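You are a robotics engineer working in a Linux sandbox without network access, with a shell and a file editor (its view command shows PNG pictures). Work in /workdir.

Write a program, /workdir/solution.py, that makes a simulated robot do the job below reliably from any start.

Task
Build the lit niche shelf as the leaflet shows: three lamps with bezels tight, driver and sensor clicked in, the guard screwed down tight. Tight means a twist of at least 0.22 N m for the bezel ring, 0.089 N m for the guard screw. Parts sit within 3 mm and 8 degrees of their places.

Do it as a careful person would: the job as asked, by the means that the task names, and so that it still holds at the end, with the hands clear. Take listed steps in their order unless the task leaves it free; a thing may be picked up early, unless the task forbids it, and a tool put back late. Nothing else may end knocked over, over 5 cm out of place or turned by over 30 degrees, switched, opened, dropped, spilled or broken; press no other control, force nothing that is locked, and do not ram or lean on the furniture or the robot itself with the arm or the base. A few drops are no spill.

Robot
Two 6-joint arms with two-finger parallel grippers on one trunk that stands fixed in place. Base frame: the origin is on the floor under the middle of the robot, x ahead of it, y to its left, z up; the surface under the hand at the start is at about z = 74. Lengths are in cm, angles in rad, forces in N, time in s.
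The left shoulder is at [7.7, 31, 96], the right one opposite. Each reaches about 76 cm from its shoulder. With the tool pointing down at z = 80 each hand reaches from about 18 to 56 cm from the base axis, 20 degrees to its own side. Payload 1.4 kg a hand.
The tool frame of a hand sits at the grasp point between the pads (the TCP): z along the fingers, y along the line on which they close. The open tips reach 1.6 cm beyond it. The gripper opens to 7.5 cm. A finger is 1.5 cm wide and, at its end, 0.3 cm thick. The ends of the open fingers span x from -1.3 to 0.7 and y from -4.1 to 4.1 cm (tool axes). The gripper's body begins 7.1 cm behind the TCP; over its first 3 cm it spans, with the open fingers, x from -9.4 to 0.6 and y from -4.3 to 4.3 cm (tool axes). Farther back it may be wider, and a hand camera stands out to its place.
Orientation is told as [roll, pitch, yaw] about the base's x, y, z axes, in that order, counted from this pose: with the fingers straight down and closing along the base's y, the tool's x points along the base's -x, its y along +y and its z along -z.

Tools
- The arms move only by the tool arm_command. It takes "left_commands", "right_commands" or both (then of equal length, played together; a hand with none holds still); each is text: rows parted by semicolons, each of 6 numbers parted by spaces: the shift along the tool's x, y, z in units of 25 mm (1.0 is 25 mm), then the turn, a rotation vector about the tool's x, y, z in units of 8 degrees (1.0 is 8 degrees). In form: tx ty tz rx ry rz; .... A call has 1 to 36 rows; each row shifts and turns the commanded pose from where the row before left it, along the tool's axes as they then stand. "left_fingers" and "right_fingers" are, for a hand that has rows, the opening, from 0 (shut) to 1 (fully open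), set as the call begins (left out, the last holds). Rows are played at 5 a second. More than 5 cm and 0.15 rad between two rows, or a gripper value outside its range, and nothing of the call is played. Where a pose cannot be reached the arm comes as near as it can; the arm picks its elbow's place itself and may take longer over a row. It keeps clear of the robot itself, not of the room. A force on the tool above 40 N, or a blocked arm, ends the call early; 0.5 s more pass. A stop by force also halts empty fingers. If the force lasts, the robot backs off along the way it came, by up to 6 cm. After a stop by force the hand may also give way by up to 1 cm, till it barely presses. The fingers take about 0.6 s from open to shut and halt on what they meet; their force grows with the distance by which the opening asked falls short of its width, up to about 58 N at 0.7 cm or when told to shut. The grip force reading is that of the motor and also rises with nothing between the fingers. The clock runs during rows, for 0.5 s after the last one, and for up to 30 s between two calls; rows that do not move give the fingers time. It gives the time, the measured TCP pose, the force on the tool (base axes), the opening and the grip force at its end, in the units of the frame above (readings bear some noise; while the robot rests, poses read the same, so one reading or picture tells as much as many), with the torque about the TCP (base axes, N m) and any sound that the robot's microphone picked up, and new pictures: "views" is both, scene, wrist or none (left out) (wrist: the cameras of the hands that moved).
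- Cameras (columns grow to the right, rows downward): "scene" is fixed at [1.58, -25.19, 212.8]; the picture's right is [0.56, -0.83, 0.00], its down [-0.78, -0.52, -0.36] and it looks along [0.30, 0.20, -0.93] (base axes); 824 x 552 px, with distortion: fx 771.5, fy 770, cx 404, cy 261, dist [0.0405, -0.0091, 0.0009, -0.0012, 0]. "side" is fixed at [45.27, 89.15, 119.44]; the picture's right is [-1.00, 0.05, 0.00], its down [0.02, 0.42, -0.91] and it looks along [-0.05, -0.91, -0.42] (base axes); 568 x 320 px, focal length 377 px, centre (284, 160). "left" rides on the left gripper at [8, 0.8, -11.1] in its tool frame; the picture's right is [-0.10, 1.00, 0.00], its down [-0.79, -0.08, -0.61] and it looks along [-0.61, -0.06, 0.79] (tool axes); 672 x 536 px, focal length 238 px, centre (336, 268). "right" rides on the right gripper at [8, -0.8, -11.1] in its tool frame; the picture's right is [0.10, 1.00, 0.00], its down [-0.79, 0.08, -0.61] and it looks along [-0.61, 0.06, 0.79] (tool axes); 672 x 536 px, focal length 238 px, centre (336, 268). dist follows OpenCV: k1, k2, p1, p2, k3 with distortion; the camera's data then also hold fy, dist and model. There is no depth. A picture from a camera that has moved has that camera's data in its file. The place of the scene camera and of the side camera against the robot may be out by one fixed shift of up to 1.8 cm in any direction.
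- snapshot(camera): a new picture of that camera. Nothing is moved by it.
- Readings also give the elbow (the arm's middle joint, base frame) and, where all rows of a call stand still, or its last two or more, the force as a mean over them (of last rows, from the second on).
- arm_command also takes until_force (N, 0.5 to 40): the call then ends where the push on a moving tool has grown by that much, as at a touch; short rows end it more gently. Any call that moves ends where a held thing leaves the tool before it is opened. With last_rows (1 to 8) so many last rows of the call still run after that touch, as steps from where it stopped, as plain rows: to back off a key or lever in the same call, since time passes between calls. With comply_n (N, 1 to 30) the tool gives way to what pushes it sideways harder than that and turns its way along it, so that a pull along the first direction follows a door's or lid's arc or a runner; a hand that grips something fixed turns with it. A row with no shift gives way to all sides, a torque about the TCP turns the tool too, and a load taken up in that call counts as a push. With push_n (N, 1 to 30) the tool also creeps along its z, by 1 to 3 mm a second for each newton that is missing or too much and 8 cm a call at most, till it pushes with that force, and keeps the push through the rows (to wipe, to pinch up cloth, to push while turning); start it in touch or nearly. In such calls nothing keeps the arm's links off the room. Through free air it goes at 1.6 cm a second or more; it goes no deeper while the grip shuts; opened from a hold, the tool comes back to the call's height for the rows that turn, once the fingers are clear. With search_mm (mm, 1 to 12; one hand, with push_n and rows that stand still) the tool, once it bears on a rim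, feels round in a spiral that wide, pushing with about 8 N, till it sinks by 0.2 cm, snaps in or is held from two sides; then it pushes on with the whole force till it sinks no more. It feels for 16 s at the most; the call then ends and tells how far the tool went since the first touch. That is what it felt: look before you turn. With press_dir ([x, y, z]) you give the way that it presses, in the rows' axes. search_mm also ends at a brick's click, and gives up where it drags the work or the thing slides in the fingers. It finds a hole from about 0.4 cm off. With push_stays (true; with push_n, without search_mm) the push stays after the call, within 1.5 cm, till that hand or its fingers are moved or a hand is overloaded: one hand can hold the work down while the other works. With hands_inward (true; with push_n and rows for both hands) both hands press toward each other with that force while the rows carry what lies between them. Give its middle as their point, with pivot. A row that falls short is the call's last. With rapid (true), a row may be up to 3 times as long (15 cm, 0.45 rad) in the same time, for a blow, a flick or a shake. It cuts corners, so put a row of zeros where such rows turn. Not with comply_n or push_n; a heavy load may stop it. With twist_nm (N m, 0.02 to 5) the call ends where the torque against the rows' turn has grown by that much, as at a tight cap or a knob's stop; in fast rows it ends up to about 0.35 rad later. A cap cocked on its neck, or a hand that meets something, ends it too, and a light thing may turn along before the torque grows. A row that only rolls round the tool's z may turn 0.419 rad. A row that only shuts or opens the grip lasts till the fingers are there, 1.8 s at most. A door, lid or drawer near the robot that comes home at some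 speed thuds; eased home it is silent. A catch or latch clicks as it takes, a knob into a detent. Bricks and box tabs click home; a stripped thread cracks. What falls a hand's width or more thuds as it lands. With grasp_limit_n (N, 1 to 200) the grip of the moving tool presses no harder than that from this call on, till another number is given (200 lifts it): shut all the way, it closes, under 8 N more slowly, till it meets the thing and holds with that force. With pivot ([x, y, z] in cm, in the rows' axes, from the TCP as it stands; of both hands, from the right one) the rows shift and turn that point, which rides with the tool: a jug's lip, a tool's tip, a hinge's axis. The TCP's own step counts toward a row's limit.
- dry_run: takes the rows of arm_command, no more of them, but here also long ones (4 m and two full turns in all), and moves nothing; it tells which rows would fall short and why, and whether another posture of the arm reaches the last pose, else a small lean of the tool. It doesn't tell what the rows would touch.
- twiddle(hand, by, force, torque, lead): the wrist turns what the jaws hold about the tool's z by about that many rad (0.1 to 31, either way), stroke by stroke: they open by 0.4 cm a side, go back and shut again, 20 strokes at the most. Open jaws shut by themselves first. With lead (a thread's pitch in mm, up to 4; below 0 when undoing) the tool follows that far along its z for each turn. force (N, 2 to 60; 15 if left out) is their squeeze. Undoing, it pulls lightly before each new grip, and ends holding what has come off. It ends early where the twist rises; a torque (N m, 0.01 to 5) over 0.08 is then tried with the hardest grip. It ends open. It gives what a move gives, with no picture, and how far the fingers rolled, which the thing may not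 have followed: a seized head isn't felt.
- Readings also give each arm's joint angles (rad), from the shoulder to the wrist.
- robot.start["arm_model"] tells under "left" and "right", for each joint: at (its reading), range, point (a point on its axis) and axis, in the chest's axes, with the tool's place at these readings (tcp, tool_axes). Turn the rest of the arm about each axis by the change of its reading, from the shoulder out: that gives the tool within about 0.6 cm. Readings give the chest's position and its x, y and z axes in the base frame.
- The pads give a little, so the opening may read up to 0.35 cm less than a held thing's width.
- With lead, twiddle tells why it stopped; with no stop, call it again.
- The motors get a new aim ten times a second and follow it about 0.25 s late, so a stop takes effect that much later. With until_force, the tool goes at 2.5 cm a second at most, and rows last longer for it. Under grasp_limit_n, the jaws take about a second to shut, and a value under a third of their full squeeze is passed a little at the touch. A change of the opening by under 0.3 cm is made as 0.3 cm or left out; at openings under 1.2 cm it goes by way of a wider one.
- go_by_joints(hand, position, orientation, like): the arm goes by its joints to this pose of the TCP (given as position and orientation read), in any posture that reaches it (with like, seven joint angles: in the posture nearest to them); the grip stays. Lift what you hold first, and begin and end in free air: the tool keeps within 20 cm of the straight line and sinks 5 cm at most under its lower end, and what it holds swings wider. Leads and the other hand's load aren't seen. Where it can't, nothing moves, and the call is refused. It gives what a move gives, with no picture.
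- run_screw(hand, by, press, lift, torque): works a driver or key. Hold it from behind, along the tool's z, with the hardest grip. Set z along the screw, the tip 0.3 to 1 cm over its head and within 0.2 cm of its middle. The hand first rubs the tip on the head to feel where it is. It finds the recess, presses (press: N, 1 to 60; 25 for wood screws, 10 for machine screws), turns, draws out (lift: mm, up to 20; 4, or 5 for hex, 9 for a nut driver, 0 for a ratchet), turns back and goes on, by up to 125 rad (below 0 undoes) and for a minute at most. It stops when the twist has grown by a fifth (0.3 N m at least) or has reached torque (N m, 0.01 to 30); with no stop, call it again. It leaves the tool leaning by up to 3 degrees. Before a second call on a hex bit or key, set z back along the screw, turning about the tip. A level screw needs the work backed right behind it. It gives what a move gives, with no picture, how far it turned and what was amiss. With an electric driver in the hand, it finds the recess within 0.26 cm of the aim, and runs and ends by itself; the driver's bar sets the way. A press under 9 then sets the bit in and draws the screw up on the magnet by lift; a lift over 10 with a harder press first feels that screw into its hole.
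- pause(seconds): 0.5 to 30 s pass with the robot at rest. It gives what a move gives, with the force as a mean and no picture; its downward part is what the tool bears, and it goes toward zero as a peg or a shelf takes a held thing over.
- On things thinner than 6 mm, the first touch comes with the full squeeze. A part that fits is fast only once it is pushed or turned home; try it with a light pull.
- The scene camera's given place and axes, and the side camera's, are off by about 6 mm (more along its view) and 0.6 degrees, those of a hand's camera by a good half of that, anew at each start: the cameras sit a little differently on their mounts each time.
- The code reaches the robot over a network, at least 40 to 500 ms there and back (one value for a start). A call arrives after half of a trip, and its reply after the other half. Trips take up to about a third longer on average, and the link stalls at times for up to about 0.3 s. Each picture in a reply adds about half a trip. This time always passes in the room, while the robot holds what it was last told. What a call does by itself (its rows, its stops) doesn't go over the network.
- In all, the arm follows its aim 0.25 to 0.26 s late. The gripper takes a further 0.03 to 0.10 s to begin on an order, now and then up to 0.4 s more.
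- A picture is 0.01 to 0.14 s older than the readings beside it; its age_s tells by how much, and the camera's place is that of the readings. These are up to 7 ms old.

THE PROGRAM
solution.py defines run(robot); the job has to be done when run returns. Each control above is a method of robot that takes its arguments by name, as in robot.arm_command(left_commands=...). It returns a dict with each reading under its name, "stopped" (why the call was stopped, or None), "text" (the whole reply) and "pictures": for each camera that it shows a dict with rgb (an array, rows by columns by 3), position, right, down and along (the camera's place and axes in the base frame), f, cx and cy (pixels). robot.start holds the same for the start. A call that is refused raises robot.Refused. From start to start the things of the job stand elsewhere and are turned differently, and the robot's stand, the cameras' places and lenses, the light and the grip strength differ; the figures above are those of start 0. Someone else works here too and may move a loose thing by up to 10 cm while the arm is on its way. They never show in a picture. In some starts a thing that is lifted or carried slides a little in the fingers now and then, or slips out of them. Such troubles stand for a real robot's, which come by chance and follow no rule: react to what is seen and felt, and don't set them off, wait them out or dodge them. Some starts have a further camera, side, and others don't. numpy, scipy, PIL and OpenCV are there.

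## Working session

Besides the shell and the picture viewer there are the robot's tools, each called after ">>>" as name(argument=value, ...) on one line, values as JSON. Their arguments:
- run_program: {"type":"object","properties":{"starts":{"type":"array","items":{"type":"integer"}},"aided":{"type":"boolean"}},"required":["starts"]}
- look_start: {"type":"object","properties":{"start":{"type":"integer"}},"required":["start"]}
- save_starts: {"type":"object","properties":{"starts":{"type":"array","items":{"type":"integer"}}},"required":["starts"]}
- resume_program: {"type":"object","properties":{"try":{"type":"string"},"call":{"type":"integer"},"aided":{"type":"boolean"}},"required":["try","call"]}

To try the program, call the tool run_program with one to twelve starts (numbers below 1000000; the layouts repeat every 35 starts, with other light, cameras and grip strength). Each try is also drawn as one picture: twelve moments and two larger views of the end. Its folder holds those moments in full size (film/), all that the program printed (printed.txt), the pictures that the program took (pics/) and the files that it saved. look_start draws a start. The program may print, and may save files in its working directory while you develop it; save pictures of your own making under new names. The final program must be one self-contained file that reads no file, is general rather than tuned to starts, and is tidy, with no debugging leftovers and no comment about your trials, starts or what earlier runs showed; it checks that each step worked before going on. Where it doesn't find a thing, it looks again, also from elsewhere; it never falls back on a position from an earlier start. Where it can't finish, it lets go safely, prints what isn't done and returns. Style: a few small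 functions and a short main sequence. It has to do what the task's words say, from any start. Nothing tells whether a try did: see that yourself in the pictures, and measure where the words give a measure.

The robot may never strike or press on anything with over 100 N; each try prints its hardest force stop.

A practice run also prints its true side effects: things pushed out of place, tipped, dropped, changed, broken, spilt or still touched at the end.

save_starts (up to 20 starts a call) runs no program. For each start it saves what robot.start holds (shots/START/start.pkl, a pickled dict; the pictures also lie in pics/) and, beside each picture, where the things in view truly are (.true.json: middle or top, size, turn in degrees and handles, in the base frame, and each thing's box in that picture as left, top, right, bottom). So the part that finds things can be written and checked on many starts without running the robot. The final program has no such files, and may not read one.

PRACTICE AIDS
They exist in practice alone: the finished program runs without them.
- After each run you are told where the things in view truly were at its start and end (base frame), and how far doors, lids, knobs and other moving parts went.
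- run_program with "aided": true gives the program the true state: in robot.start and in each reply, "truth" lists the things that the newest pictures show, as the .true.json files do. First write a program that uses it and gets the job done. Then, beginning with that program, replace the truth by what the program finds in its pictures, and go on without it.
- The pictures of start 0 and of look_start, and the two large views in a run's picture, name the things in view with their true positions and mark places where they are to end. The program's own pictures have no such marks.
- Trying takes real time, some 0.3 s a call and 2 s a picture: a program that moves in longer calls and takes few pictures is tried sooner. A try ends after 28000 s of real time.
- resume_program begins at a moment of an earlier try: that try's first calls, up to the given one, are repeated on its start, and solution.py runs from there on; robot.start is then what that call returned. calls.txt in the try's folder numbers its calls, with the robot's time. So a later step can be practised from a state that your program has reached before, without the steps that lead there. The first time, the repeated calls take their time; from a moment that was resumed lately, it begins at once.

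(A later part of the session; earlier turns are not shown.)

```bash
cd /workdir && cat src/a_geom.py src/b_vision.py
```

```text
from contextlib import suppress
from copy import copy
from dataclasses import dataclass, field

import cv2
import numpy as np
from scipy.linalg import block_diag
from scipy.spatial.transform import Rotation

TABLE = 74.0
X, Y, Z = np.eye(3)
PI = np.pi


class Trouble(Exception):
    """A step did not work out."""


class Stopped(Trouble):
    """A move ended early."""


# ---------------------------------------------------------------- poses (4 x 4, cm and rad)

def move(x=0.0, y=0.0, z=0.0):
    T = np.eye(4)
    T[:3, 3] = x, y, z
    return T


def turn(vector):
    T = np.eye(4)
    T[:3, :3] = cv2.Rodrigues(np.array(vector, float))[0]
    return T


def spin(axis, angle):
    """The turn about an axis for an angle, or the turns for an array of them."""
    K, a = np.pad(np.cross(np.eye(3), axis), (0, 1)), np.asarray(angle)[..., None, None]
    return np.eye(4) + np.sin(a) * K + (1 - np.cos(a)) * (K @ K)


def inv(T):
    out = np.eye(4)
    out[:3, :3] = T[:3, :3].T
    out[:3, 3] = -T[:3, 3] @ T[:3, :3]
    return out


def step_of(T):
    """Shift and rotation vector of a pose."""
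    return np.r_[T[:3, 3], Rotation.from_matrix(T[:3, :3]).as_rotvec()]


def pose_of(step):
    return move(*step[:3]) @ turn(step[3:])


def carry(T, points):
    return np.asarray(points) @ T[:3, :3].T + T[:3, 3]


def carry_all(poses, points):
    return points @ np.swapaxes(poses[..., :3, :3], -1, -2) + poses[..., None, :3, 3]


def between(A, B, t):
    return A @ pose_of(t * step_of(inv(A) @ B))


def raised(T, height):
    return move(z=height) @ T


def swung(T, vector):
    """The pose, turned where it stands by a rotation vector in the base's axes."""
    return move(*T[:3, 3]) @ turn(vector) @ move(*-T[:3, 3]) @ T


def norm(v):
    return np.linalg.norm(v, axis=-1)


def yaw_of(T):
    return np.arctan2(T[1, 0], T[0, 0])


def tilt_of(T):
    return np.arccos(np.clip(T[..., 2, 2], -1, 1))


def wrap(angle):
    return (angle + PI) % (2 * PI) - PI


def span(reach, step):
    n = round(reach / step)
    return np.arange(-n, n + 1) * step


def shifted(T, xs, ys, zs=(0.0,)):
    """The pose, shifted over a grid in the base's axes."""
    grid = np.stack(np.meshgrid(xs, ys, zs), -1).reshape(-1, 3)
    poses = np.tile(T, (len(grid), 1, 1))
    poses[:, :3, 3] += grid
    return poses


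def gap(T, half, points):
    """How far these points lie, seen from above, outside a rectangle round the pose."""
    c, s = np.cos(yaw_of(T)), np.sin(yaw_of(T))
    return norm(np.maximum(abs((points[..., :2] - T[:2, 3]) @ [[c, -s], [s, c]]) - half, 0))


def hand_at(point, yaw, tilt=0.0):
    """The tool at this point, fingers down, turned by `yaw` and then tilted so that its camera sinks."""
    return move(*point) @ turn(yaw * Z) @ turn(-tilt * Y) @ DOWN


# ---------------------------------------------------------------- the arms' kinematics

DOWN = np.diag([-1.0, 1.0, -1.0, 1.0])
SIDES = {"left": 1, "right": -1}
LOW = np.array([-2.58, -1.536, 0.30, -1.536, 0.035, -2.059])
HIGH = np.array([2.58, 2.059, 3.054, 1.536, 3.107, 2.059])
UPPER_ARM, FOREARM, WRIST, HAND = 26.4, np.array([24.5, 0, 6.0]), 7.4, np.array([4.4, 0, 16.63])
# The robot keeps these balls round a hand (middle, radius) out of these boxes round its body (middle, half sides).
HAND_BALLS = np.array([[8.4, 0, -11.3, 2], [-4.1, 0, -6.5, 7.2], [-2.2, 0, -1.7, 5]])
BODY_BOXES = np.array([[[1, 0, 72.3], [15, 44.5, 12.3]], [[6.1, 30, 98.7], [5.1, 3.7, 7.8]], [[-5.4, 0, 100], [8.6, 19, 30]]])


def links(q, sign):
    """The frames of the six joints, then that of the tool."""
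    q = np.moveaxis(q, -1, 0)
    out = [move(6, 30 * sign, 96) @ spin(Z, -sign * q[0])]
    out.append(out[-1] @ move(2) @ spin(Y, q[1]))
    out.append(out[-1] @ move(z=UPPER_ARM) @ spin(Y, q[2] - PI / 2))
    out.append(out[-1] @ move(*FOREARM) @ spin(Y, q[3] - PI / 2))
    out.append(out[-1] @ move(z=-WRIST) @ spin(X, sign * (q[4] - PI / 2)))
    out.append(out[-1] @ spin(Z, sign * q[5]))
    return out + [out[-1] @ DOWN @ move(*HAND)]


def forward(q, sign):
    return links(q, sign)[-1]


def inverse(T, sign):
    """Joint angles for a pose or a stack of poses; the elbow's angle is negative where it is too far."""
    wrist = T[..., :3, 3] - T[..., :3, :3] @ HAND - [6, 30 * sign, 96]
    swing = np.arctan2(wrist[..., 1], wrist[..., 0])
    R = T[..., :3, :3] * [-1, 1, -1]
    c, s = np.cos(swing)[..., None], np.sin(swing)[..., None]
    ahead, across = c * R[..., 0, :] + s * R[..., 1, :], c * R[..., 1, :] - s * R[..., 0, :]
    pitch = np.arctan2(ahead[..., 2], R[..., 2, 2])
    lean = -np.arcsin(np.clip(across[..., 2], -1, 1))
    roll = np.arctan2(across[..., 0], across[..., 1])
    x = norm(wrist[..., :2]) - 2 + WRIST * np.sin(pitch)
    z = wrist[..., 2] + WRIST * np.cos(pitch)
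    a, b = UPPER_ARM, norm(FOREARM)
    cosine = (x * x + z * z - a * a - b * b) / (2 * a * b)
    bend = np.arccos(np.clip(cosine, -1, 1))
    shoulder = np.arctan2(x, z) - np.arctan2(b * np.sin(bend), a + b * np.cos(bend))
    elbow = np.where(cosine > 1, -cosine, bend + np.arctan2(FOREARM[2], FOREARM[0]))
    return np.stack([-sign * swing, shoulder, elbow, pitch - shoulder - elbow + PI, PI / 2 + sign * lean,
                     sign * roll], -1)


def jacobian(q, sign):
    """How the tool shifts (m) and turns for each joint, in the base's axes."""
    *joints, tool = links(q, sign)
    axes = [-sign * Z, Y, Y, Y, sign * X, sign * Z]
    axes = np.array([F[:3, :3] @ a for F, a in zip(joints, axes)])
    return np.r_[np.cross(axes, [(tool - F)[:3, 3] / 100 for F in joints]).T, axes.T]


def body_clearance(poses):
    balls = carry_all(poses, HAND_BALLS[:, :3])
    balls[..., 1] = abs(balls[..., 1])
    outside = np.maximum(abs(balls[..., None, :] - BODY_BOXES[:, 0]) - BODY_BOXES[:, 1], 0)
    return (norm(outside).min(-1) - HAND_BALLS[:, 3]).min(-1)


# ---------------------------------------------------------------- pictures and edge models

class View:
    """A picture with the pose of its camera and a mask of what the gripper leaves free."""

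    def __init__(self, picture, pose=None):
        self.rgb = picture["rgb"]
        self.image = cv2.GaussianBlur(self.rgb.astype(np.float32), (0, 0), 0.6)
        self.free = np.ones(self.rgb.shape[:2], np.float32)
        self.focal = np.array([picture["f"], picture.get("fy", picture["f"])])
        self.centre = np.array([picture["cx"], picture["cy"]]) - 0.5
        self.dist = picture.get("dist")
        if pose is None:
            pose = move(*picture["position"])
            axes = np.array([picture["right"], picture["down"], picture["along"]]).T
            pose[:3, :3] = Rotation.from_matrix(axes).as_matrix()
        self.pose = pose

    @property
    def eye(self):
        return self.pose[:3, 3]

    def project(self, points):
        local = (points - self.eye) @ self.pose[:3, :3]
        u = local[..., :2] / np.maximum(local[..., 2:], 0.01)
        if self.dist is not None:
            k1, k2, p1, p2, k3 = self.dist
            x, y = u[..., 0], u[..., 1]
            r = x * x + y * y
            g = 1 + r * (k1 + r * (k2 + r * k3))
            u = np.stack([x * g + 2 * p1 * x * y + p2 * (r + 2 * x * x),
                          y * g + p1 * (r + 2 * y * y) + 2 * p2 * x * y], -1)
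        return u * self.focal + self.centre

    def hide(self, points, margin=2):
        """Mask the outline of these points."""
        hull = cv2.convexHull(np.clip(self.project(points), -3000, 3000).round().astype(np.int32))
        cv2.fillConvexPoly(self.free, hull, 0)
        cv2.polylines(self.free, [hull], True, 0, 2 * margin + 1)


def sample(image, pixels):
    """The image at these places; zero outside it."""
    flat = np.asarray(pixels, np.float32).reshape(-1, 2)
    padded = np.r_[flat, np.zeros((-len(flat) % 512, 2), np.float32)].reshape(-1, 512, 2)
    out = cv2.remap(image, padded, None, cv2.INTER_LINEAR).reshape((-1,) + image.shape[2:])
    return out[:len(flat)].reshape(pixels.shape[:-1] + image.shape[2:])


# An edge model has a row for each point: place, direction along the edge, direction across it,
# and the mix of red, green and blue that rises in that direction.
LIGHTER = np.array([0.6, 0.4, 0.0])
BLUER = np.array([0.0, 0.0, 1.0])
PALER = np.array([-1.15, 0.75, 0.75])


def arc(centre, radius, rises, n=32, start=0.0, end=2 * PI):
    a = start + (np.arange(n) + 0.5) / n * (end - start)
    out = np.c_[np.cos(a), np.sin(a), 0 * a]
    return np.c_[centre + radius * out, np.cross(Z, out), out, np.tile(rises, (n, 1))]


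def line(a, b, across, rises, step=0.5):
    a, b = np.array(a, float), np.array(b, float)
    n = max(1, round(norm(b - a) / step))
    t = (np.arange(n)[:, None] + 0.5) / n
    return np.c_[a + t * (b - a), np.tile(np.r_[(b - a) / norm(b - a), across, rises], (n, 1))]


def rectangle(centre, x, y, rises, step=0.5, corner=0.15):
    c = np.array(centre, float)
    sides = [line(c + s * x * X - (y - corner) * Y, c + s * x * X + (y - corner) * Y, s * X, rises, step) for s in (-1, 1)]
    sides += [line(c + s * y * Y - (x - corner) * X, c + s * y * Y + (x - corner) * X, s * Y, rises, step) for s in (-1, 1)]
    return np.vstack(sides)


def drum(eye, radius, top, bottom, rises, n=36):
    """The outline of a cylinder about z, seen from `eye`."""
    facing = np.arctan2(eye[1], eye[0])
    half = np.arccos(min(1, radius / (norm(eye[:2]) + 1e-9)))
    rows = []
    for z, seen in ((top, eye[2] > top), (bottom, eye[2] < bottom)):
        a, b = (half, 2 * PI - half) if seen else (-half, half)
        rows.append(arc(z * Z, radius, rises, round(n * (b - a) / 2 / PI), facing + a, facing + b))
    if half > 0.5:
        for a in (facing - half, facing + half):
            out = np.array([np.cos(a), np.sin(a), 0])
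            rows.append(line(radius * out + top * Z, radius * out + bottom * Z, out, rises, 2 * PI * radius / n))
    return np.vstack(rows)


def placed(T, edges):
    return np.c_[carry(T, edges[:, :3]), edges[:, 3:6] @ T[:3, :3].T, edges[:, 6:9] @ T[:3, :3].T, edges[:, 9:]]


def unhidden(edges, eye, T, half, radius, height=3.0):
    """The edge points that a prism with its top at `T` leaves in sight."""
    points = carry(inv(T), edges[:, :3])
    ways = carry(inv(T), eye) - points
    rays = points + np.geomspace(0.1, 5, 20)[:, None, None] * ways / norm(ways)[:, None]
    return edges[~((gap(move(), half, rays) < radius) & (abs(rays[..., 2] + height / 2) < height / 2)).any(0)]


def draw_edges(view, edges, poses):
    """Pixel, direction along and direction across for each edge point, at one pose or a stack of poses."""
    R = np.swapaxes(poses[..., :3, :3], -1, -2)
    points = carry_all(poses, edges[:, :3])
    u = view.project(points)
    along = view.project(points + 0.01 * edges[:, 3:6] @ R) - u
    along /= norm(along)[..., None] + 1e-12
    across = along[..., ::-1] * [1, -1]
    outward = view.project(points + 0.01 * edges[:, 6:9] @ R) - u
    return u, along, across * np.sign((across * outward).sum(-1, keepdims=True))


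def find_edges(view, edges, T, reach):
    """For each edge point the best matching edge within reach: its pixel, its normal and a weight."""
    u, along, across = draw_edges(view, edges, T)
    s = np.arange(-reach - 1, reach + 1.01, 0.5)
    strip = u[:, None] + s[:, None] * across[:, None]
    colours = sum(sample(view.image, strip + k * along[:, None]) for k in (-1, 0, 1)) / 3
    level = (colours * edges[:, None, 9:]).sum(-1)
    rise = level[:, 2:] - level[:, :-2]
    before, at, after, s = rise[:, :-2], rise[:, 1:-1], rise[:, 2:], s[2:-2]
    peaks = at * (at >= before) * (at >= after) * (sample(view.free, strip[:, 2:-2]) > 0.9)
    best = np.arange(len(u)), np.argmax(peaks * np.exp(-0.5 * (s / reach) ** 2), 1)
    offset = s[best[1]] + 0.25 * (before - after)[best] / np.minimum((before - 2 * at + after)[best], -1e-6)
    seen = (sample(view.free, u) > 0.9) & (sample(view.free, u + 3 * across) + sample(view.free, u - 3 * across) > 0.9)
    weight = np.minimum(peaks[best] / 15, 1) * (peaks[best] > 2.5) * seen
    return u + np.where(weight > 0, offset, 0)[:, None] * across, across, weight, seen


class Fit:
    """The pose at which a model's edges follow those of the pictures, and how well they do.

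    `model` gives the edges for a place of the eye in its own frame. The pose is held to `guess` within `spread`
    (shifts and turns along `axes`, else along the guess's own axes). Light areas may glare by a part of a pixel,
    and the model's size may be off by the share `scale`.
    """

    def __init__(self, views, model, guess, spread, reaches=(5, 3, 2, 2), start=None, axes=None, scale=1e-4):
        T, flaws, turned = (guess if start is None else start), np.zeros(2), np.eye(8)
        if axes is not None:
            turned[:6, :6] = np.kron(np.eye(2), axes[:3, :3].T @ guess[:3, :3])
        prior = turned.T @ np.diag(1 / np.r_[spread, 0.15, scale] ** 2) @ turned
        for reach in reaches:
            self.edges = [model(carry(inv(T), view.eye)) for view in views]
            matches = [find_edges(view, edges, T, reach) for view, edges in zip(views, self.edges)]
            weight, seen = (np.concatenate([match[k] for match in matches]) for k in (2, 3))
            for k in range(3):
                rows = np.vstack([self.misses(*each, T) for each in zip(views, self.edges, matches)])
                J, miss = rows[:, :8], rows[:, 8] - rows[:, 6:8] @ flaws
                w = weight / (1 + (miss / max(0.45, reach / (1.5 + 1.5 * k))) ** 2) ** 2 / 0.5 ** 2
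                back = np.r_[step_of(inv(T) @ guess), -flaws]
                change = np.linalg.solve(J.T @ (J * w[:, None]) + prior, J.T @ (w * miss) + prior @ back)
                T, flaws = T @ pose_of(change[:6]), flaws + change[6:]
        self.pose = T
        self.agrees = (weight > 0) & (abs(miss) < 0.8)
        self.count = int(self.agrees.sum())
        self.share = self.count / max(seen.sum(), 1)
        self.score = (weight * np.exp(-(miss / 0.8) ** 2)).sum()

    @staticmethod
    def misses(view, edges, match, T):
        """For each edge point: how its miss depends on the pose, the glare and the size; then the miss."""
        found, across = match[:2]
        points = carry(T, edges[:, :3])
        u = view.project(points)
        slope = np.stack([((view.project(points + 1e-3 * a) - u) * across).sum(1) * 1e3 for a in T[:3, :3].T], 1)
        return np.c_[slope, np.cross(edges[:, :3], slope), np.sign(edges[:, 9:].sum(1)), (slope * edges[:, :3]).sum(1),
                     ((found - u) * across).sum(1)]


def edge_scores(view, edges, poses, blur=1.5):
    """How well the picture's edges follow the model at each of these poses."""
    u, _, across = draw_edges(view, edges, poses)
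    image = cv2.GaussianBlur(view.image, (0, 0), blur)
    ahead, behind = u + blur * across, u - blur * across
    rise = ((sample(image, ahead) - sample(image, behind)) * edges[:, 9:]).sum(-1)
    free = np.minimum(sample(view.free, ahead), sample(view.free, behind)) > 0.9
    return (np.tanh(rise / 20) * free).sum(-1)
```

```bash
cd /workdir && cat src/c_models.py src/d_arm.py
```

```text
# ---------------------------------------------------------------- shapes of the gripper and the shelf

CAMERA = {"left": pose_of([8.04, 0.785, -11.13, -0.496, -0.548, 1.601]),
          "right": pose_of([8.04, -0.785, -11.13, -0.533, -0.484, 1.415])}
FINGER_INSIDE = np.array([[0.45, 0.02, 1.55], [-0.55, 0.02, 1.51], [-0.87, 0.02, 1.27], [-1.11, 0.02, 0.92],
                          [-1.61, 0.03, 0.33], [-2.13, 0.04, -0.24], [-2.9, 0.09, -1.08], [-3.66, 0.15, -1.89],
                          [-4.43, 0.2, -2.74]])
FINGER_OUTSIDE = np.array([[0.52, 0.3, 1.34], [0.52, 0.43, 0.69], [0.53, 0.55, 0.0], [0.55, 0.69, -0.81],
                           [0.55, 0.83, -1.39], [0.58, 1.04, -1.93], [0.59, 1.43, -2.86], [0.58, 1.93, -4.04],
                           [0.55, 2.24, -4.71], [0.47, 2.5, -5.41]])
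FINGER_ROOT = np.array([[0.5, 2.6, -7.0], [0.5, 0.3, -7.0], [-7.0, 0.3, -5.5]])


def on_finger(points, width, sign):
    return (np.asarray(points) + width / 2 * Y) * [1, sign, 1]


def hand_points(width):
    """Points on the fingers, the gripper's body and its camera."""
    sides = ((1.55, -0.55, 0.3), (1.0, -1.05, 0.4), (0.2, -1.7, 0.55), (-1.1, -2.9, 0.8), (-2.8, -4.4, 1.4), (-5.5, -7, 2.5))
    finger = [p for z, x, y in sides for p in ([0.53, y, z], [x, 0.25, z], [0.53, 0, z])]
    body = [[x, y, -7.1] for x in (-9.4, -4.4, 0.6) for y in (-4.3, 0, 4.3)]
    camera = [[x, y, z] for x, z in ((10.8, -12.1), (9.1, -10.2), (6.6, -10.2)) for y in (-2.2, 0, 2.2)]
    return np.vstack([on_finger(finger, width, 1), on_finger(finger, width, -1), body, camera])


def finger_edges(width):
    rows = []
    for sign in (-1, 1):
        for outline, across in ((FINGER_INSIDE, -Y), (FINGER_OUTSIDE, Y)):
            p = on_finger(outline, width, sign)
            rows += [line(a, b, sign * across, LIGHTER, 0.2) for a, b in zip(p, p[1:])]
        rows.append(line(*on_finger([[0.51, 0.05, 1.55], [0.51, 0.25, 1.55]], width, sign), X + Z, LIGHTER, 0.07))
    return np.vstack(rows)


LAMPS = [np.array([x, -4.2, 0]) for x in (-9.6, 0, 9.6)]
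KEY = np.array([0, 3.7, 0])
POCKET = np.array([-3.2, 4.8, 0])
SCREW_HOLES = [POCKET + 7.3 * s * X for s in (-1, 1)]
SENSOR_HOLE = np.array([10.8, 4.8, 0])
SHELF_TOP = TABLE + 2.8


def shelf_edges():
    rows = [arc(c, 2.635, LIGHTER) for c in LAMPS] + [arc(c + KEY, 0.315, LIGHTER, 8) for c in LAMPS]
    rows += [arc(c, 0.21, LIGHTER, 8) for c in SCREW_HOLES] + [arc(SENSOR_HOLE, 0.81, LIGHTER, 16)]
    rows += [rectangle(POCKET, 5.535, 1.84, LIGHTER), rectangle([0, 0, 0], 15, 8.5, BLUER - 0.7 * X, 1.0, 0.5)]
    for s in (-1, 1):
        h = 0.155 * s
        rows += [line([a, 1.5 + h, 0], [b, 1.5 + h, 0], s * Y, -BLUER) for a, b in ((-9.2, -0.5), (0.5, 9.1))]
        rows += [line([x + h, a, 0], [x + h, b, 0], s * X, -BLUER, 0.3) for x, a, b in
                 ((-9.6, 0.1, 1.2), (0, 0.1, 1.2), (0, 1.8, 2.8), (9.6, 0.1, 1.2), (10.8, 1.8, 3.7))]
    return np.vstack(rows)


SHELF_EDGES = shelf_edges()


# ---------------------------------------------------------------- shapes of the parts; each has its top at z = 0

def housing_edges(eye):
    tab = [line([0.6 * s, 3.0, -1], [0.6 * s, 4.1, -1], s * X, -PALER, 0.14) for s in (-1, 1)]
    tab.append(line([-0.45, 4.2, -1], [0.45, 4.2, -1], Y, -PALER, 0.14))
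    flange = arc([0, 0, -1], 2.88, -PALER, 48, PI / 2 + 0.25, 2.5 * PI - 0.25)
    return np.vstack([arc([0, 0, 0], 2.115, LIGHTER, 44), unhidden(np.vstack([flange] + tab), eye, move(), 0, 2.6)])


def module_edges(eye):
    marks = [rectangle([1.412 * s, 0, 0.01], 0.3, 0.11, LIGHTER, 0.12, 0.05) for s in (-1, 1)]
    return np.vstack([arc([0, 0, 0], 2.092, -PALER, 44), arc([0, 0, 0.03], 0.875, BLUER, 24)] + marks)


def diffuser_edges(eye):
    return arc([0, 0, 0], 2.41, -PALER, 64)


def bezel_edges(eye):
    facing = np.arctan2(eye[1], eye[0])
    return np.vstack([drum(eye, 2.815, 0, -2.28, LIGHTER, 60), arc([0, 0, 0], 2.03, -LIGHTER, 16, facing - 1, facing + 1)])


def sensor_edges(eye):
    stem = unhidden(drum(eye, 0.76, -1.0, -2.2, -PALER, 24), eye, move(), 0, 1.15, 1.0)
    if eye[2] > 0:
        face = np.vstack([arc([0, 0, -0.06], 1.07, -PALER, 28), arc([0, 0, 0.02], 0.375, -BLUER + X, 20)])
        return face if eye[2] > 0.6 * norm(eye) else np.r_[face, stem]
    flange = unhidden(arc([0, 0, -1.0], 1.05, -PALER, 28), eye, move(z=-1.0), 0, 0.85, 1.2)
    return np.r_[flange, arc([0, 0, -2.2], 0.76, -LIGHTER, 24)]


def driver_edges(eye):
    return np.vstack([rectangle([0, 0, 0], 5.545, 1.82, -PALER), rectangle([3.73, 0, 0], 0.8, 0.4, BLUER, 0.15, 0.08)])


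def guard_edges(eye):
    top = rectangle([0, 0, 0], 5.85, 2.12, -PALER)
    top = top[abs(top[:, 1]) > 1.1]
    wall = ((eye - top[:, :3]) * top[:, 6:9]).sum(1) > 2
    foot = placed(move(z=-1.3), top[wall])
    top[wall, 9:], foot[:, 9:] = -LIGHTER, LIGHTER
    rows = [top, foot]
    for s in (-1, 1):
        rows += [line([x + 0.12 * s, -1.1, 0], [x + 0.12 * s, 1.1, 0], s * X, LIGHTER, 0.7) for x in span(4, 0.8)]
        rows += [line([x - 0.05, 1.3 * s, 0], [x + 0.05, 1.3 * s, 0], s * Y, LIGHTER) for x in span(4, 0.8)]
        tab = [line([6.1 * s, y, -1.15], [8.1 * s, y, -1.15], y / 0.95 * Y, -PALER, 0.3) for y in (-0.95, 0.95)]
        tab.append(line([8.2 * s, -0.8, -1.15], [8.2 * s, 0.8, -1.15], s * X, -PALER, 0.25))
        rows.append(unhidden(np.vstack(tab), eye, move(), (5.85, 2.15), 0.1))
    return np.vstack(rows)


def head_edges(eye):
    return arc([0, 0, -0.14], 0.39, -LIGHTER, 24)


# Colours as lightness and blueness over the table's wood, then how far each may be off.
BLACK, METAL, GREY = (-1.0, 0.33, 0.45, 0.17), (0.0, 0.31, 0.45, 0.12), (-0.25, 0.37, 0.25, 0.12)
WHITE, CREAM, YELLOW = (0.36, 0.3, 0.22, 0.12), (0.36, 0.15, 0.16, 0.07), (0.2, -0.85, 0.3, 0.6)
SENSOR_TOP = (0.3, 0.4, 0.35, 0.3)
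TABLE_WOOD, SHADED, ORANGE = (-0.05, 0.0, 0.22, 0.12), (-0.4, 0.02, 0.6, 0.17), (-0.15, -0.22, 0.4, 0.14)


@dataclass(eq=False)
class Kind:
    """A kind of part. Seen from above it is a rectangle of half sides `half`, grown by `radius`."""
    name: str
    radius: float
    height: float
    looks: list             # colours, each with the distances from the rectangle between which it shows
    edges: object
    width: float            # between the pads
    depth: float            # how far the fingers reach down its sides
    seats: list = ()        # where its top belongs on the shelf
    entry: float = 0.0      # how far over its seat it meets the rim of its hole
    short: float = 0.0      # how far over its seat it stays till it is pressed or turned home
    ways: int = 0           # in how many turns it fits; 0 for all
    half: tuple = (0, 0)
    handles: tuple = ((0, 0),)
    weight: float = 0.0
    leans: float = 0.0      # how far it may lean where it lies
    lying: float = 0.0      # its tilt when it lies on its side, if it is apt to
    profile: tuple = ()     # radius and depth of rings round it, unless it is as wide all the way down

    def outline(self):
        a = np.arange(16) * PI / 8 + 0.01
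        out = np.c_[np.cos(a), np.sin(a)]
        rings = self.profile or ((self.radius, 0), (self.radius, self.height))
        return np.vstack([np.c_[r * out + np.sign(out) * self.half, 0 * a - depth] for r, depth in rings])

    def resting(self, R, point):
        """The pose in which it rests on a point when it is turned like this."""
        middle = carry(R, -self.height / 2 * Z)
        return move(*point - np.r_[middle[:2], carry(R, self.outline())[:, 2].min()]) @ R

    def on_side(self, n, tilt=None):
        return [turn(a * Z) @ turn((self.lying if tilt is None else tilt) * Y) for a in np.arange(n) * 2 * PI / n]


def over(points, height):
    return [move(*point + height * Z) for point in points]


SHELF = Kind("shelf", 0.5, 2.8, [(ORANGE, 0, 0.3)], lambda eye: SHELF_EDGES, 4.68, 1.0,
             ways=1, half=(14.5, 8), handles=((0.1, 0.7),), weight=8.0)
HOUSING = Kind("lamp housing", 2.9, 2.6, [(BLACK, 0, 1.4), (METAL, 2.2, 2.6)], housing_edges, 4.86, 0.5,
               over(LAMPS, 1.2), 1.4, ways=1, leans=0.35)
MODULE = Kind("light module", 2.1, 2.4, [(YELLOW, 0, 0.6), (WHITE, 1.2, 1.8)], module_edges, 4.1, 0.75,
              over(LAMPS, 2.1), 1.5, ways=2, leans=0.8)
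DIFFUSER = Kind("diffuser", 2.45, 1.2, [(CREAM, 0, 2.2)], diffuser_edges, 4.76, 0.8, over(LAMPS, 2.4), 0.9,
                leans=0.3)
BEZEL = Kind("bezel ring", 2.85, 2.3, [(BLACK, 2.0, 2.7), (SHADED, 3.6, 4.2)], bezel_edges, 5.62, 1.2,
             over(LAMPS, 2.7), 2.0, 0.45, leans=0.3)
SENSOR = Kind("touch sensor", 1.1, 2.2, [(SENSOR_TOP, 0, 0.9), (SHADED, 1.6, 2.1), (SHADED, 1.6, 2.1)], sensor_edges,
              2.1, 0.55, over([SENSOR_HOLE], 1.0), 1.2, 0.25, leans=0.3, lying=1.45,
              profile=((1.1, 0), (1.1, 1.0), (0.76, 2.2)))
DRIVER = Kind("plug-in driver", 0.3, 3.2, [(WHITE, 0, 0.2)], driver_edges, 3.55, 0.8, over([POCKET], 1.0), 2.2, 0.25,
              ways=1, half=(5.2, 1.5), handles=((2.0, 0), (0, 0)))
GUARD = Kind("driver guard", 0.3, 1.3, [(GREY, 0, 0.2)], guard_edges, 4.25, 0.95, over([POCKET], 1.3), 1.0,
             ways=2, half=(5.55, 1.85), handles=((0, 0), (3, 0), (-3, 0)))
SCREW = Kind("guard screw", 0.4, 1.75, [], head_edges, 0.8, 0.33, over(SCREW_HOLES, 0.67), 1.25, 1.0, lying=1.39,
             profile=((0.2, 0), (0.4, 0.14), (0.4, 0.52), (0.2, 0.52), (0.2, 1.6), (0.1, 1.75)))
PARTS = [HOUSING, MODULE, DIFFUSER, BEZEL, SENSOR, DRIVER, GUARD, SCREW]


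@dataclass(eq=False)
class Part:
    kind: Kind
    pose: np.ndarray
    sightings: list = field(default_factory=list)   # lines of sight through its top, as pairs of points

    @property
    def middle(self):
        return carry(self.pose, -self.kind.height / 2 * Z)

    def distance(self, points):
        """How far these points lie outside it, seen from above."""
        centre = move(*self.middle) @ turn(yaw_of(self.pose) * Z)
        return np.maximum(gap(centre, self.kind.half, points) - self.kind.radius, 0)


# ---------------------------------------------------------------- one arm

OPEN = 7.5
CLEAR = 81.3
STIFFNESS = np.array([80.0, 80.0, 80.0, 10.0, 10.0, 10.0])
BACKLASH = np.array([1.7, 0, 0, 0, 0, 0.5]) / 1000
RUN_IN = np.outer([4, 4, 3.2, 2.4, 1.8, 1.3, 0.9, 0.6, 0.3, 0], [-6, -10, -12, 10, -8, -6]) / 1000
# An arm's errors: the zeros of its six joints, then a shift and a tilt of the whole arm.
USUAL_ERRORS = np.array([0, 0.005, 0, 0, 0, 0, 0, 0, 0.3, 0, -0.012])
ERROR_SPREAD = np.array([0.012, 0.009, 0.009, 0.05, 0.035, 0.05, 3, 3, 3, 0.006, 0.006])


class Arm:
    """An arm with soft joints. `q` are its joints as read, `aim` as commanded, `pose` is where the tool truly is."""

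    def __init__(self, robot, side):
        self.robot, self.side, self.sign = robot, side, SIDES[side]
        self.shoulder = np.array([6.0, 30 * self.sign])
        self.mount = CAMERA[side]
        self.set_errors(USUAL_ERRORS)
        self.q, self.play, self.bias = None, np.zeros(6), np.zeros(6)
        self.load = None        # what it holds, as a part whose pose is in the tool's frame
        self.weight = 0.0
        self.parked = self.clicked = False
        self.read(robot.start)
        self.aim = self.q

    def set_errors(self, errors):
        middle = move(42, 20 * self.sign, 82)
        self.offset, self.frame = errors[:6], middle @ pose_of(np.r_[errors[6:], 0]) @ inv(middle)

    def first_doubt(self):
        """The covariance of its errors, which leave the tool within a centimetre or so in front of the robot."""
        sure = np.diag(1 / ERROR_SPREAD ** 2)
        for x, y in ((30, 10), (48, 10), (48, 35), (30, 45)):
            J = 100 * jacobian(inverse(hand_at([x, y * self.sign, 82], 0), self.sign), self.sign)[:3]
            J = np.c_[J, np.eye(3), np.cross([X, Y], [x - 42, (y - 20) * self.sign, 0]).T]
            sure += J.T @ J / 0.7 ** 2
        return np.linalg.inv(sure)

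    def read(self, reply):
        tool = move(*reply[self.side + "_position"])
        tool[:3, :3] = Rotation.from_euler("xyz", reply[self.side + "_orientation"]).as_matrix()
        q = inverse(tool @ DOWN, self.sign)
        if self.q is not None:
            self.play = np.clip(self.play + self.q - q, -BACKLASH, BACKLASH)
        self.q, self.reply = q, reply
        self.width, self.squeeze = reply[self.side + "_width"], reply[self.side + "_grasp_force"]

    def slack(self, q):
        """What the true joint angles have over the readings: zero errors and sag."""
        s, e, w, r = np.moveaxis(q[..., 1:5], -1, 0)
        reach = UPPER_ARM * np.sin(s) - FOREARM[0] * np.sin(-s - e) - FOREARM[2] * np.cos(s + e)
        return self.offset + np.stack([0 * s, 0.00026 * (reach - 33), 0 * s, 0.011 * np.sin(s + e + w),
                                       0.0107 * np.cos(r), 0 * s], -1)

    @property
    def joints(self):
        return self.q + self.slack(self.q) + self.play

    @property
    def pose(self):
        return self.frame @ forward(self.joints, self.sign)

    @property
    def holds(self):
        return self.load is not None and self.width > 0.7 * self.load.kind.width - 0.35

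    def margins(self, poses):
        """The angle that each joint has left at these poses, then the hand's room from the body (dm)."""
        q = inverse(inv(self.frame) @ poses, self.sign)
        both = np.array([q - self.slack(q), inverse(poses, self.sign)])
        room = (body_clearance(forward(both[0], self.sign)) - 0.7) / 10
        return np.concatenate([np.minimum(both - LOW, HIGH - both).min(0), room[..., None]], -1)

    def within_reach(self, T, margin=0.13):
        """The pose, shifted as far as is needed to leave elbow and wrist this angle and to clear the body."""
        back = np.r_[self.shoulder - T[:2, 3], 0] / norm(self.shoulder - T[:2, 3])
        while self.margins(T)[2:4].min() < margin and norm(self.shoulder - T[:2, 3]) > 20:
            T = move(*0.2 * back) @ T
        while self.margins(T)[6] < margin and T[0, 3] < 36:
            T = move(0.2, 0, 0.1) @ T
        return T

    def aim_at(self, T, push=0.0):
        """The joint command that brings the tool to a pose, where it then pushes down with this many N."""
        T = self.within_reach(move(*self.bias[:3]) @ swung(T, self.bias[3:]), 0.02)
        true = inverse(inv(self.frame) @ T, self.sign)
        bend = jacobian(true, self.sign)[2] * (self.weight - push) / STIFFNESS
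        return np.clip(true - self.slack(true) + bend, LOW + 0.005, HIGH - 0.005)

    def send(self, aims, width=None, rest=0, **options):
        """Command these joint angles one after the other."""
        rows = []
        for aim in aims:
            n = int(abs(aim - self.aim).max() / 0.25) + 1
            while True:
                poses = [forward(q, self.sign) for q in np.linspace(self.aim, aim, n + 1)]
                steps = np.array([step_of(inv(a) @ b) for a, b in zip(poses, poses[1:])])
                excess = max(norm(steps[:, :3]).max() / 4, norm(steps[:, 3:]).max() / 0.14)
                if excess <= 1:
                    break
                n = int(n * excess) + 1
            rows += list(steps)
            self.aim = aim
        self.run_rows(rows + [np.zeros(6)] * rest, width, **options)

    def run_rows(self, rows, width=None, **options):
        self.parked = False
        if width is not None:
            options[self.side + "_fingers"] = float(np.clip(width / OPEN, 0, 1))
        rows = [" ".join(f"{v:.6f}" for v in row / np.repeat([2.5, np.radians(8)], 3)) for row in rows]
        for first in range(0, len(rows), 36):
            self.read(self.robot.arm_command(**{self.side + "_commands": ";".join(rows[first:first + 36])}, **options))
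            trace("send", self)
            self.clicked |= "snap" in self.reply["text"] or "click" in self.reply["text"]
            if self.reply["stopped"] or "out of reach" in self.reply["text"]:
                self.aim = self.q
                raise Stopped(f"the {self.side} arm was stopped: {self.reply['stopped'] or 'out of reach'}")

    def straight(self, goal, step=2.0, **options):
        here = self.pose
        whole = step_of(inv(here) @ goal)
        n = int(max(norm(whole[:3]) / step, norm(whole[3:]) / 0.1)) + 1
        self.send([self.aim_at(between(here, goal, t)) for t in np.arange(1, n + 1) / n], **options)

    def aloft(self, T):
        """The pose, raised till the hand and its load clear all that stands on the table."""
        points = hand_points(self.width)
        if self.load:
            points = np.r_[points, carry(self.load.pose, self.load.kind.outline())]
        return self.within_reach(raised(T, max(0, CLEAR - carry(T, points)[:, 2].min())))

    def travel(self, goal, **options):
        """Go up, across and down."""
        here = self.pose
        whole = step_of(inv(here) @ goal)
        if norm(whole[3:]) < 0.1 and norm((goal - here)[:2, 3]) < 2.5 and goal[2, 3] > here[2, 3] - 1:
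            return self.straight(goal, **options)
        ends = [inverse(self.aloft(T), self.sign) for T in (here, goal)]
        path = [self.aloft(forward(q, self.sign)) for q in np.linspace(*ends, int(abs(ends[1] - ends[0]).max() / 0.11) + 2)]
        path = [path[0]] * int(path[0][2, 3] > here[2, 3] + 1) + path + [path[-1]] * int(path[-1][2, 3] > goal[2, 3] + 1)
        self.bias = self.bias / 2
        self.send([self.aim_at(T) for T in path + [goal]], **options)

    def lower(self, goal, last=0.0):
        """Come down on a pose, the last cm in a straight line; gives the tool's miss.

        All joints run in the same way each time, so that their friction always holds them back alike.
        """
        top, here = raised(goal, last), self.pose
        path = [self.aim_at(raised(here, top[2, 3] + 1 - here[2, 3]))] * int(here[2, 3] < top[2, 3] - 0.3)
        path += list(np.clip(self.aim_at(top) + RUN_IN, LOW + 0.005, HIGH - 0.005))
        path += [self.aim_at(raised(goal, z)) for z in np.linspace(last, 0, int(np.ceil(last / 0.3)) + 1)[1:]]
        self.send(path, rest=1)
        pose = self.pose
        return np.r_[(pose - goal)[:3, 3], goal[:3, :3] @ step_of(inv(goal) @ pose)[3:]]

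    def rehearse(self, goal, within=0.07, tries=3):
        """Come down in free air, to learn by how much the tool misses."""
        for k in range(tries):
            miss = self.lower(goal)
            trace("rehearse", miss * [10, 10, 10, 57, 57, 57])
            good = norm(miss[:3] * [1, 1, 0.4]) < within
            self.bias = self.bias - np.clip(miss, -1, 1) * np.repeat([0.85, 0.6], 3) / (1 + 0.7 * k + good)
            if good:
                break

    def press(self, force, at=None, rest=1, **options):
        self.send([self.aim_at(self.pose if at is None else at, force)], rest=rest, **options)

    def open(self, width):
        self.send([], width=width, rest=2)

    def shut(self, force):
        """Close the fingers gently, then squeeze with this many N."""
        self.send([], width=0, rest=4, grasp_limit_n=min(force, 12))
        for more in (0, 3, -3, 150):
            if self.squeeze > min(0.8 * force, 40) or self.width < 0.3:
                break
            self.send([], width=0, rest=2, grasp_limit_n=force + more)

    def jump(self, goal):
        """Go to a pose by the joints, which also makes the commanded pose known again after a stop."""
        self.bias = np.zeros(6)
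        aim = self.aim_at(goal)
        told = forward(aim, self.sign)
        angles = Rotation.from_matrix((told @ DOWN)[:3, :3]).as_euler("xyz")
        try:
            self.read(self.robot.go_by_joints(hand=self.side, position=told[:3, 3].tolist(), orientation=angles.tolist()))
        except self.robot.Refused as refusal:
            raise Stopped(f"the {self.side} arm could not go by its joints") from refusal
        self.aim = self.q if self.reply["stopped"] else aim

    def park(self):
        """Go out of the scene camera's way."""
        if not self.parked:
            goal = hand_at([22, 50 * self.sign, 92], 0.8 * self.sign)
            if self.pose[2, 3] < 90:
                self.travel(raised(goal, -1))
            self.jump(goal)
            self.parked = True

    def viewpoint(self, point, swing=0.0, height=6.0):
        """A pose from which the hand's camera sees this point well."""
        way = point[:2] - self.shoulder
        tilt = np.clip((norm(way) - 40) / 36, 0, 0.65)
        return self.within_reach(hand_at(point + height * Z, np.arctan2(way[1], way[0]) + swing, tilt), 0.2)

    def look(self):
        self.send([], rest=1, views="wrist")
        view = View(self.reply["pictures"][self.side], self.pose @ self.mount)
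        for sign in (-1, 1):
            for part in (np.r_[FINGER_INSIDE[:6], FINGER_OUTSIDE[:5]],
                         np.r_[FINGER_INSIDE[4:], FINGER_OUTSIDE[4:], FINGER_ROOT]):
                view.hide(carry(self.pose, on_finger(part, self.width, sign)))
        view.hide(carry(self.pose, [[x, y, -6.2] for x in (0.3, -40) for y in (-7, 7)] + [[6, y, -14] for y in (-7, 7)]))
        return view

    def outline(self):
        """Sets of points whose hulls cover the arm."""
        frames, cube = links(self.joints, self.sign), shifted(move(), *[(-4.5, 4.5)] * 3)[:, :3, 3]
        limbs = [np.r_[frames[a][:3, 3] + cube, frames[b][:3, 3] + cube] for a, b in ((0, 2), (2, 3), (3, 5))]
        return limbs + [carry(self.pose, [[x, y, z] for x, z in ((1, 2), (-10, -6), (11, -10), (0, -18)) for y in (-5.5, 5.5)])]

    def calibrate_camera(self, picture):
        """Find how the camera sits on the hand, from the outline of the fingers."""
        view, edges = View(picture, CAMERA[self.side]), finger_edges(self.width)
        poses = shifted(move(), span(0.9, 0.1), span(0.9, 0.1), span(0.6, 0.3))
        start = poses[np.argmax(edge_scores(view, edges[::2], poses))]
        fit = Fit([view], lambda eye: edges, move(), [0.3] * 3 + [0.005] * 3, (5, 3, 2, 2, 2), start)
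        trace("camera", self.side, fit.share, step_of(fit.pose))
        if fit.share > 0.75:
            self.mount = inv(fit.pose) @ CAMERA[self.side]
        return fit.share > 0.75
```

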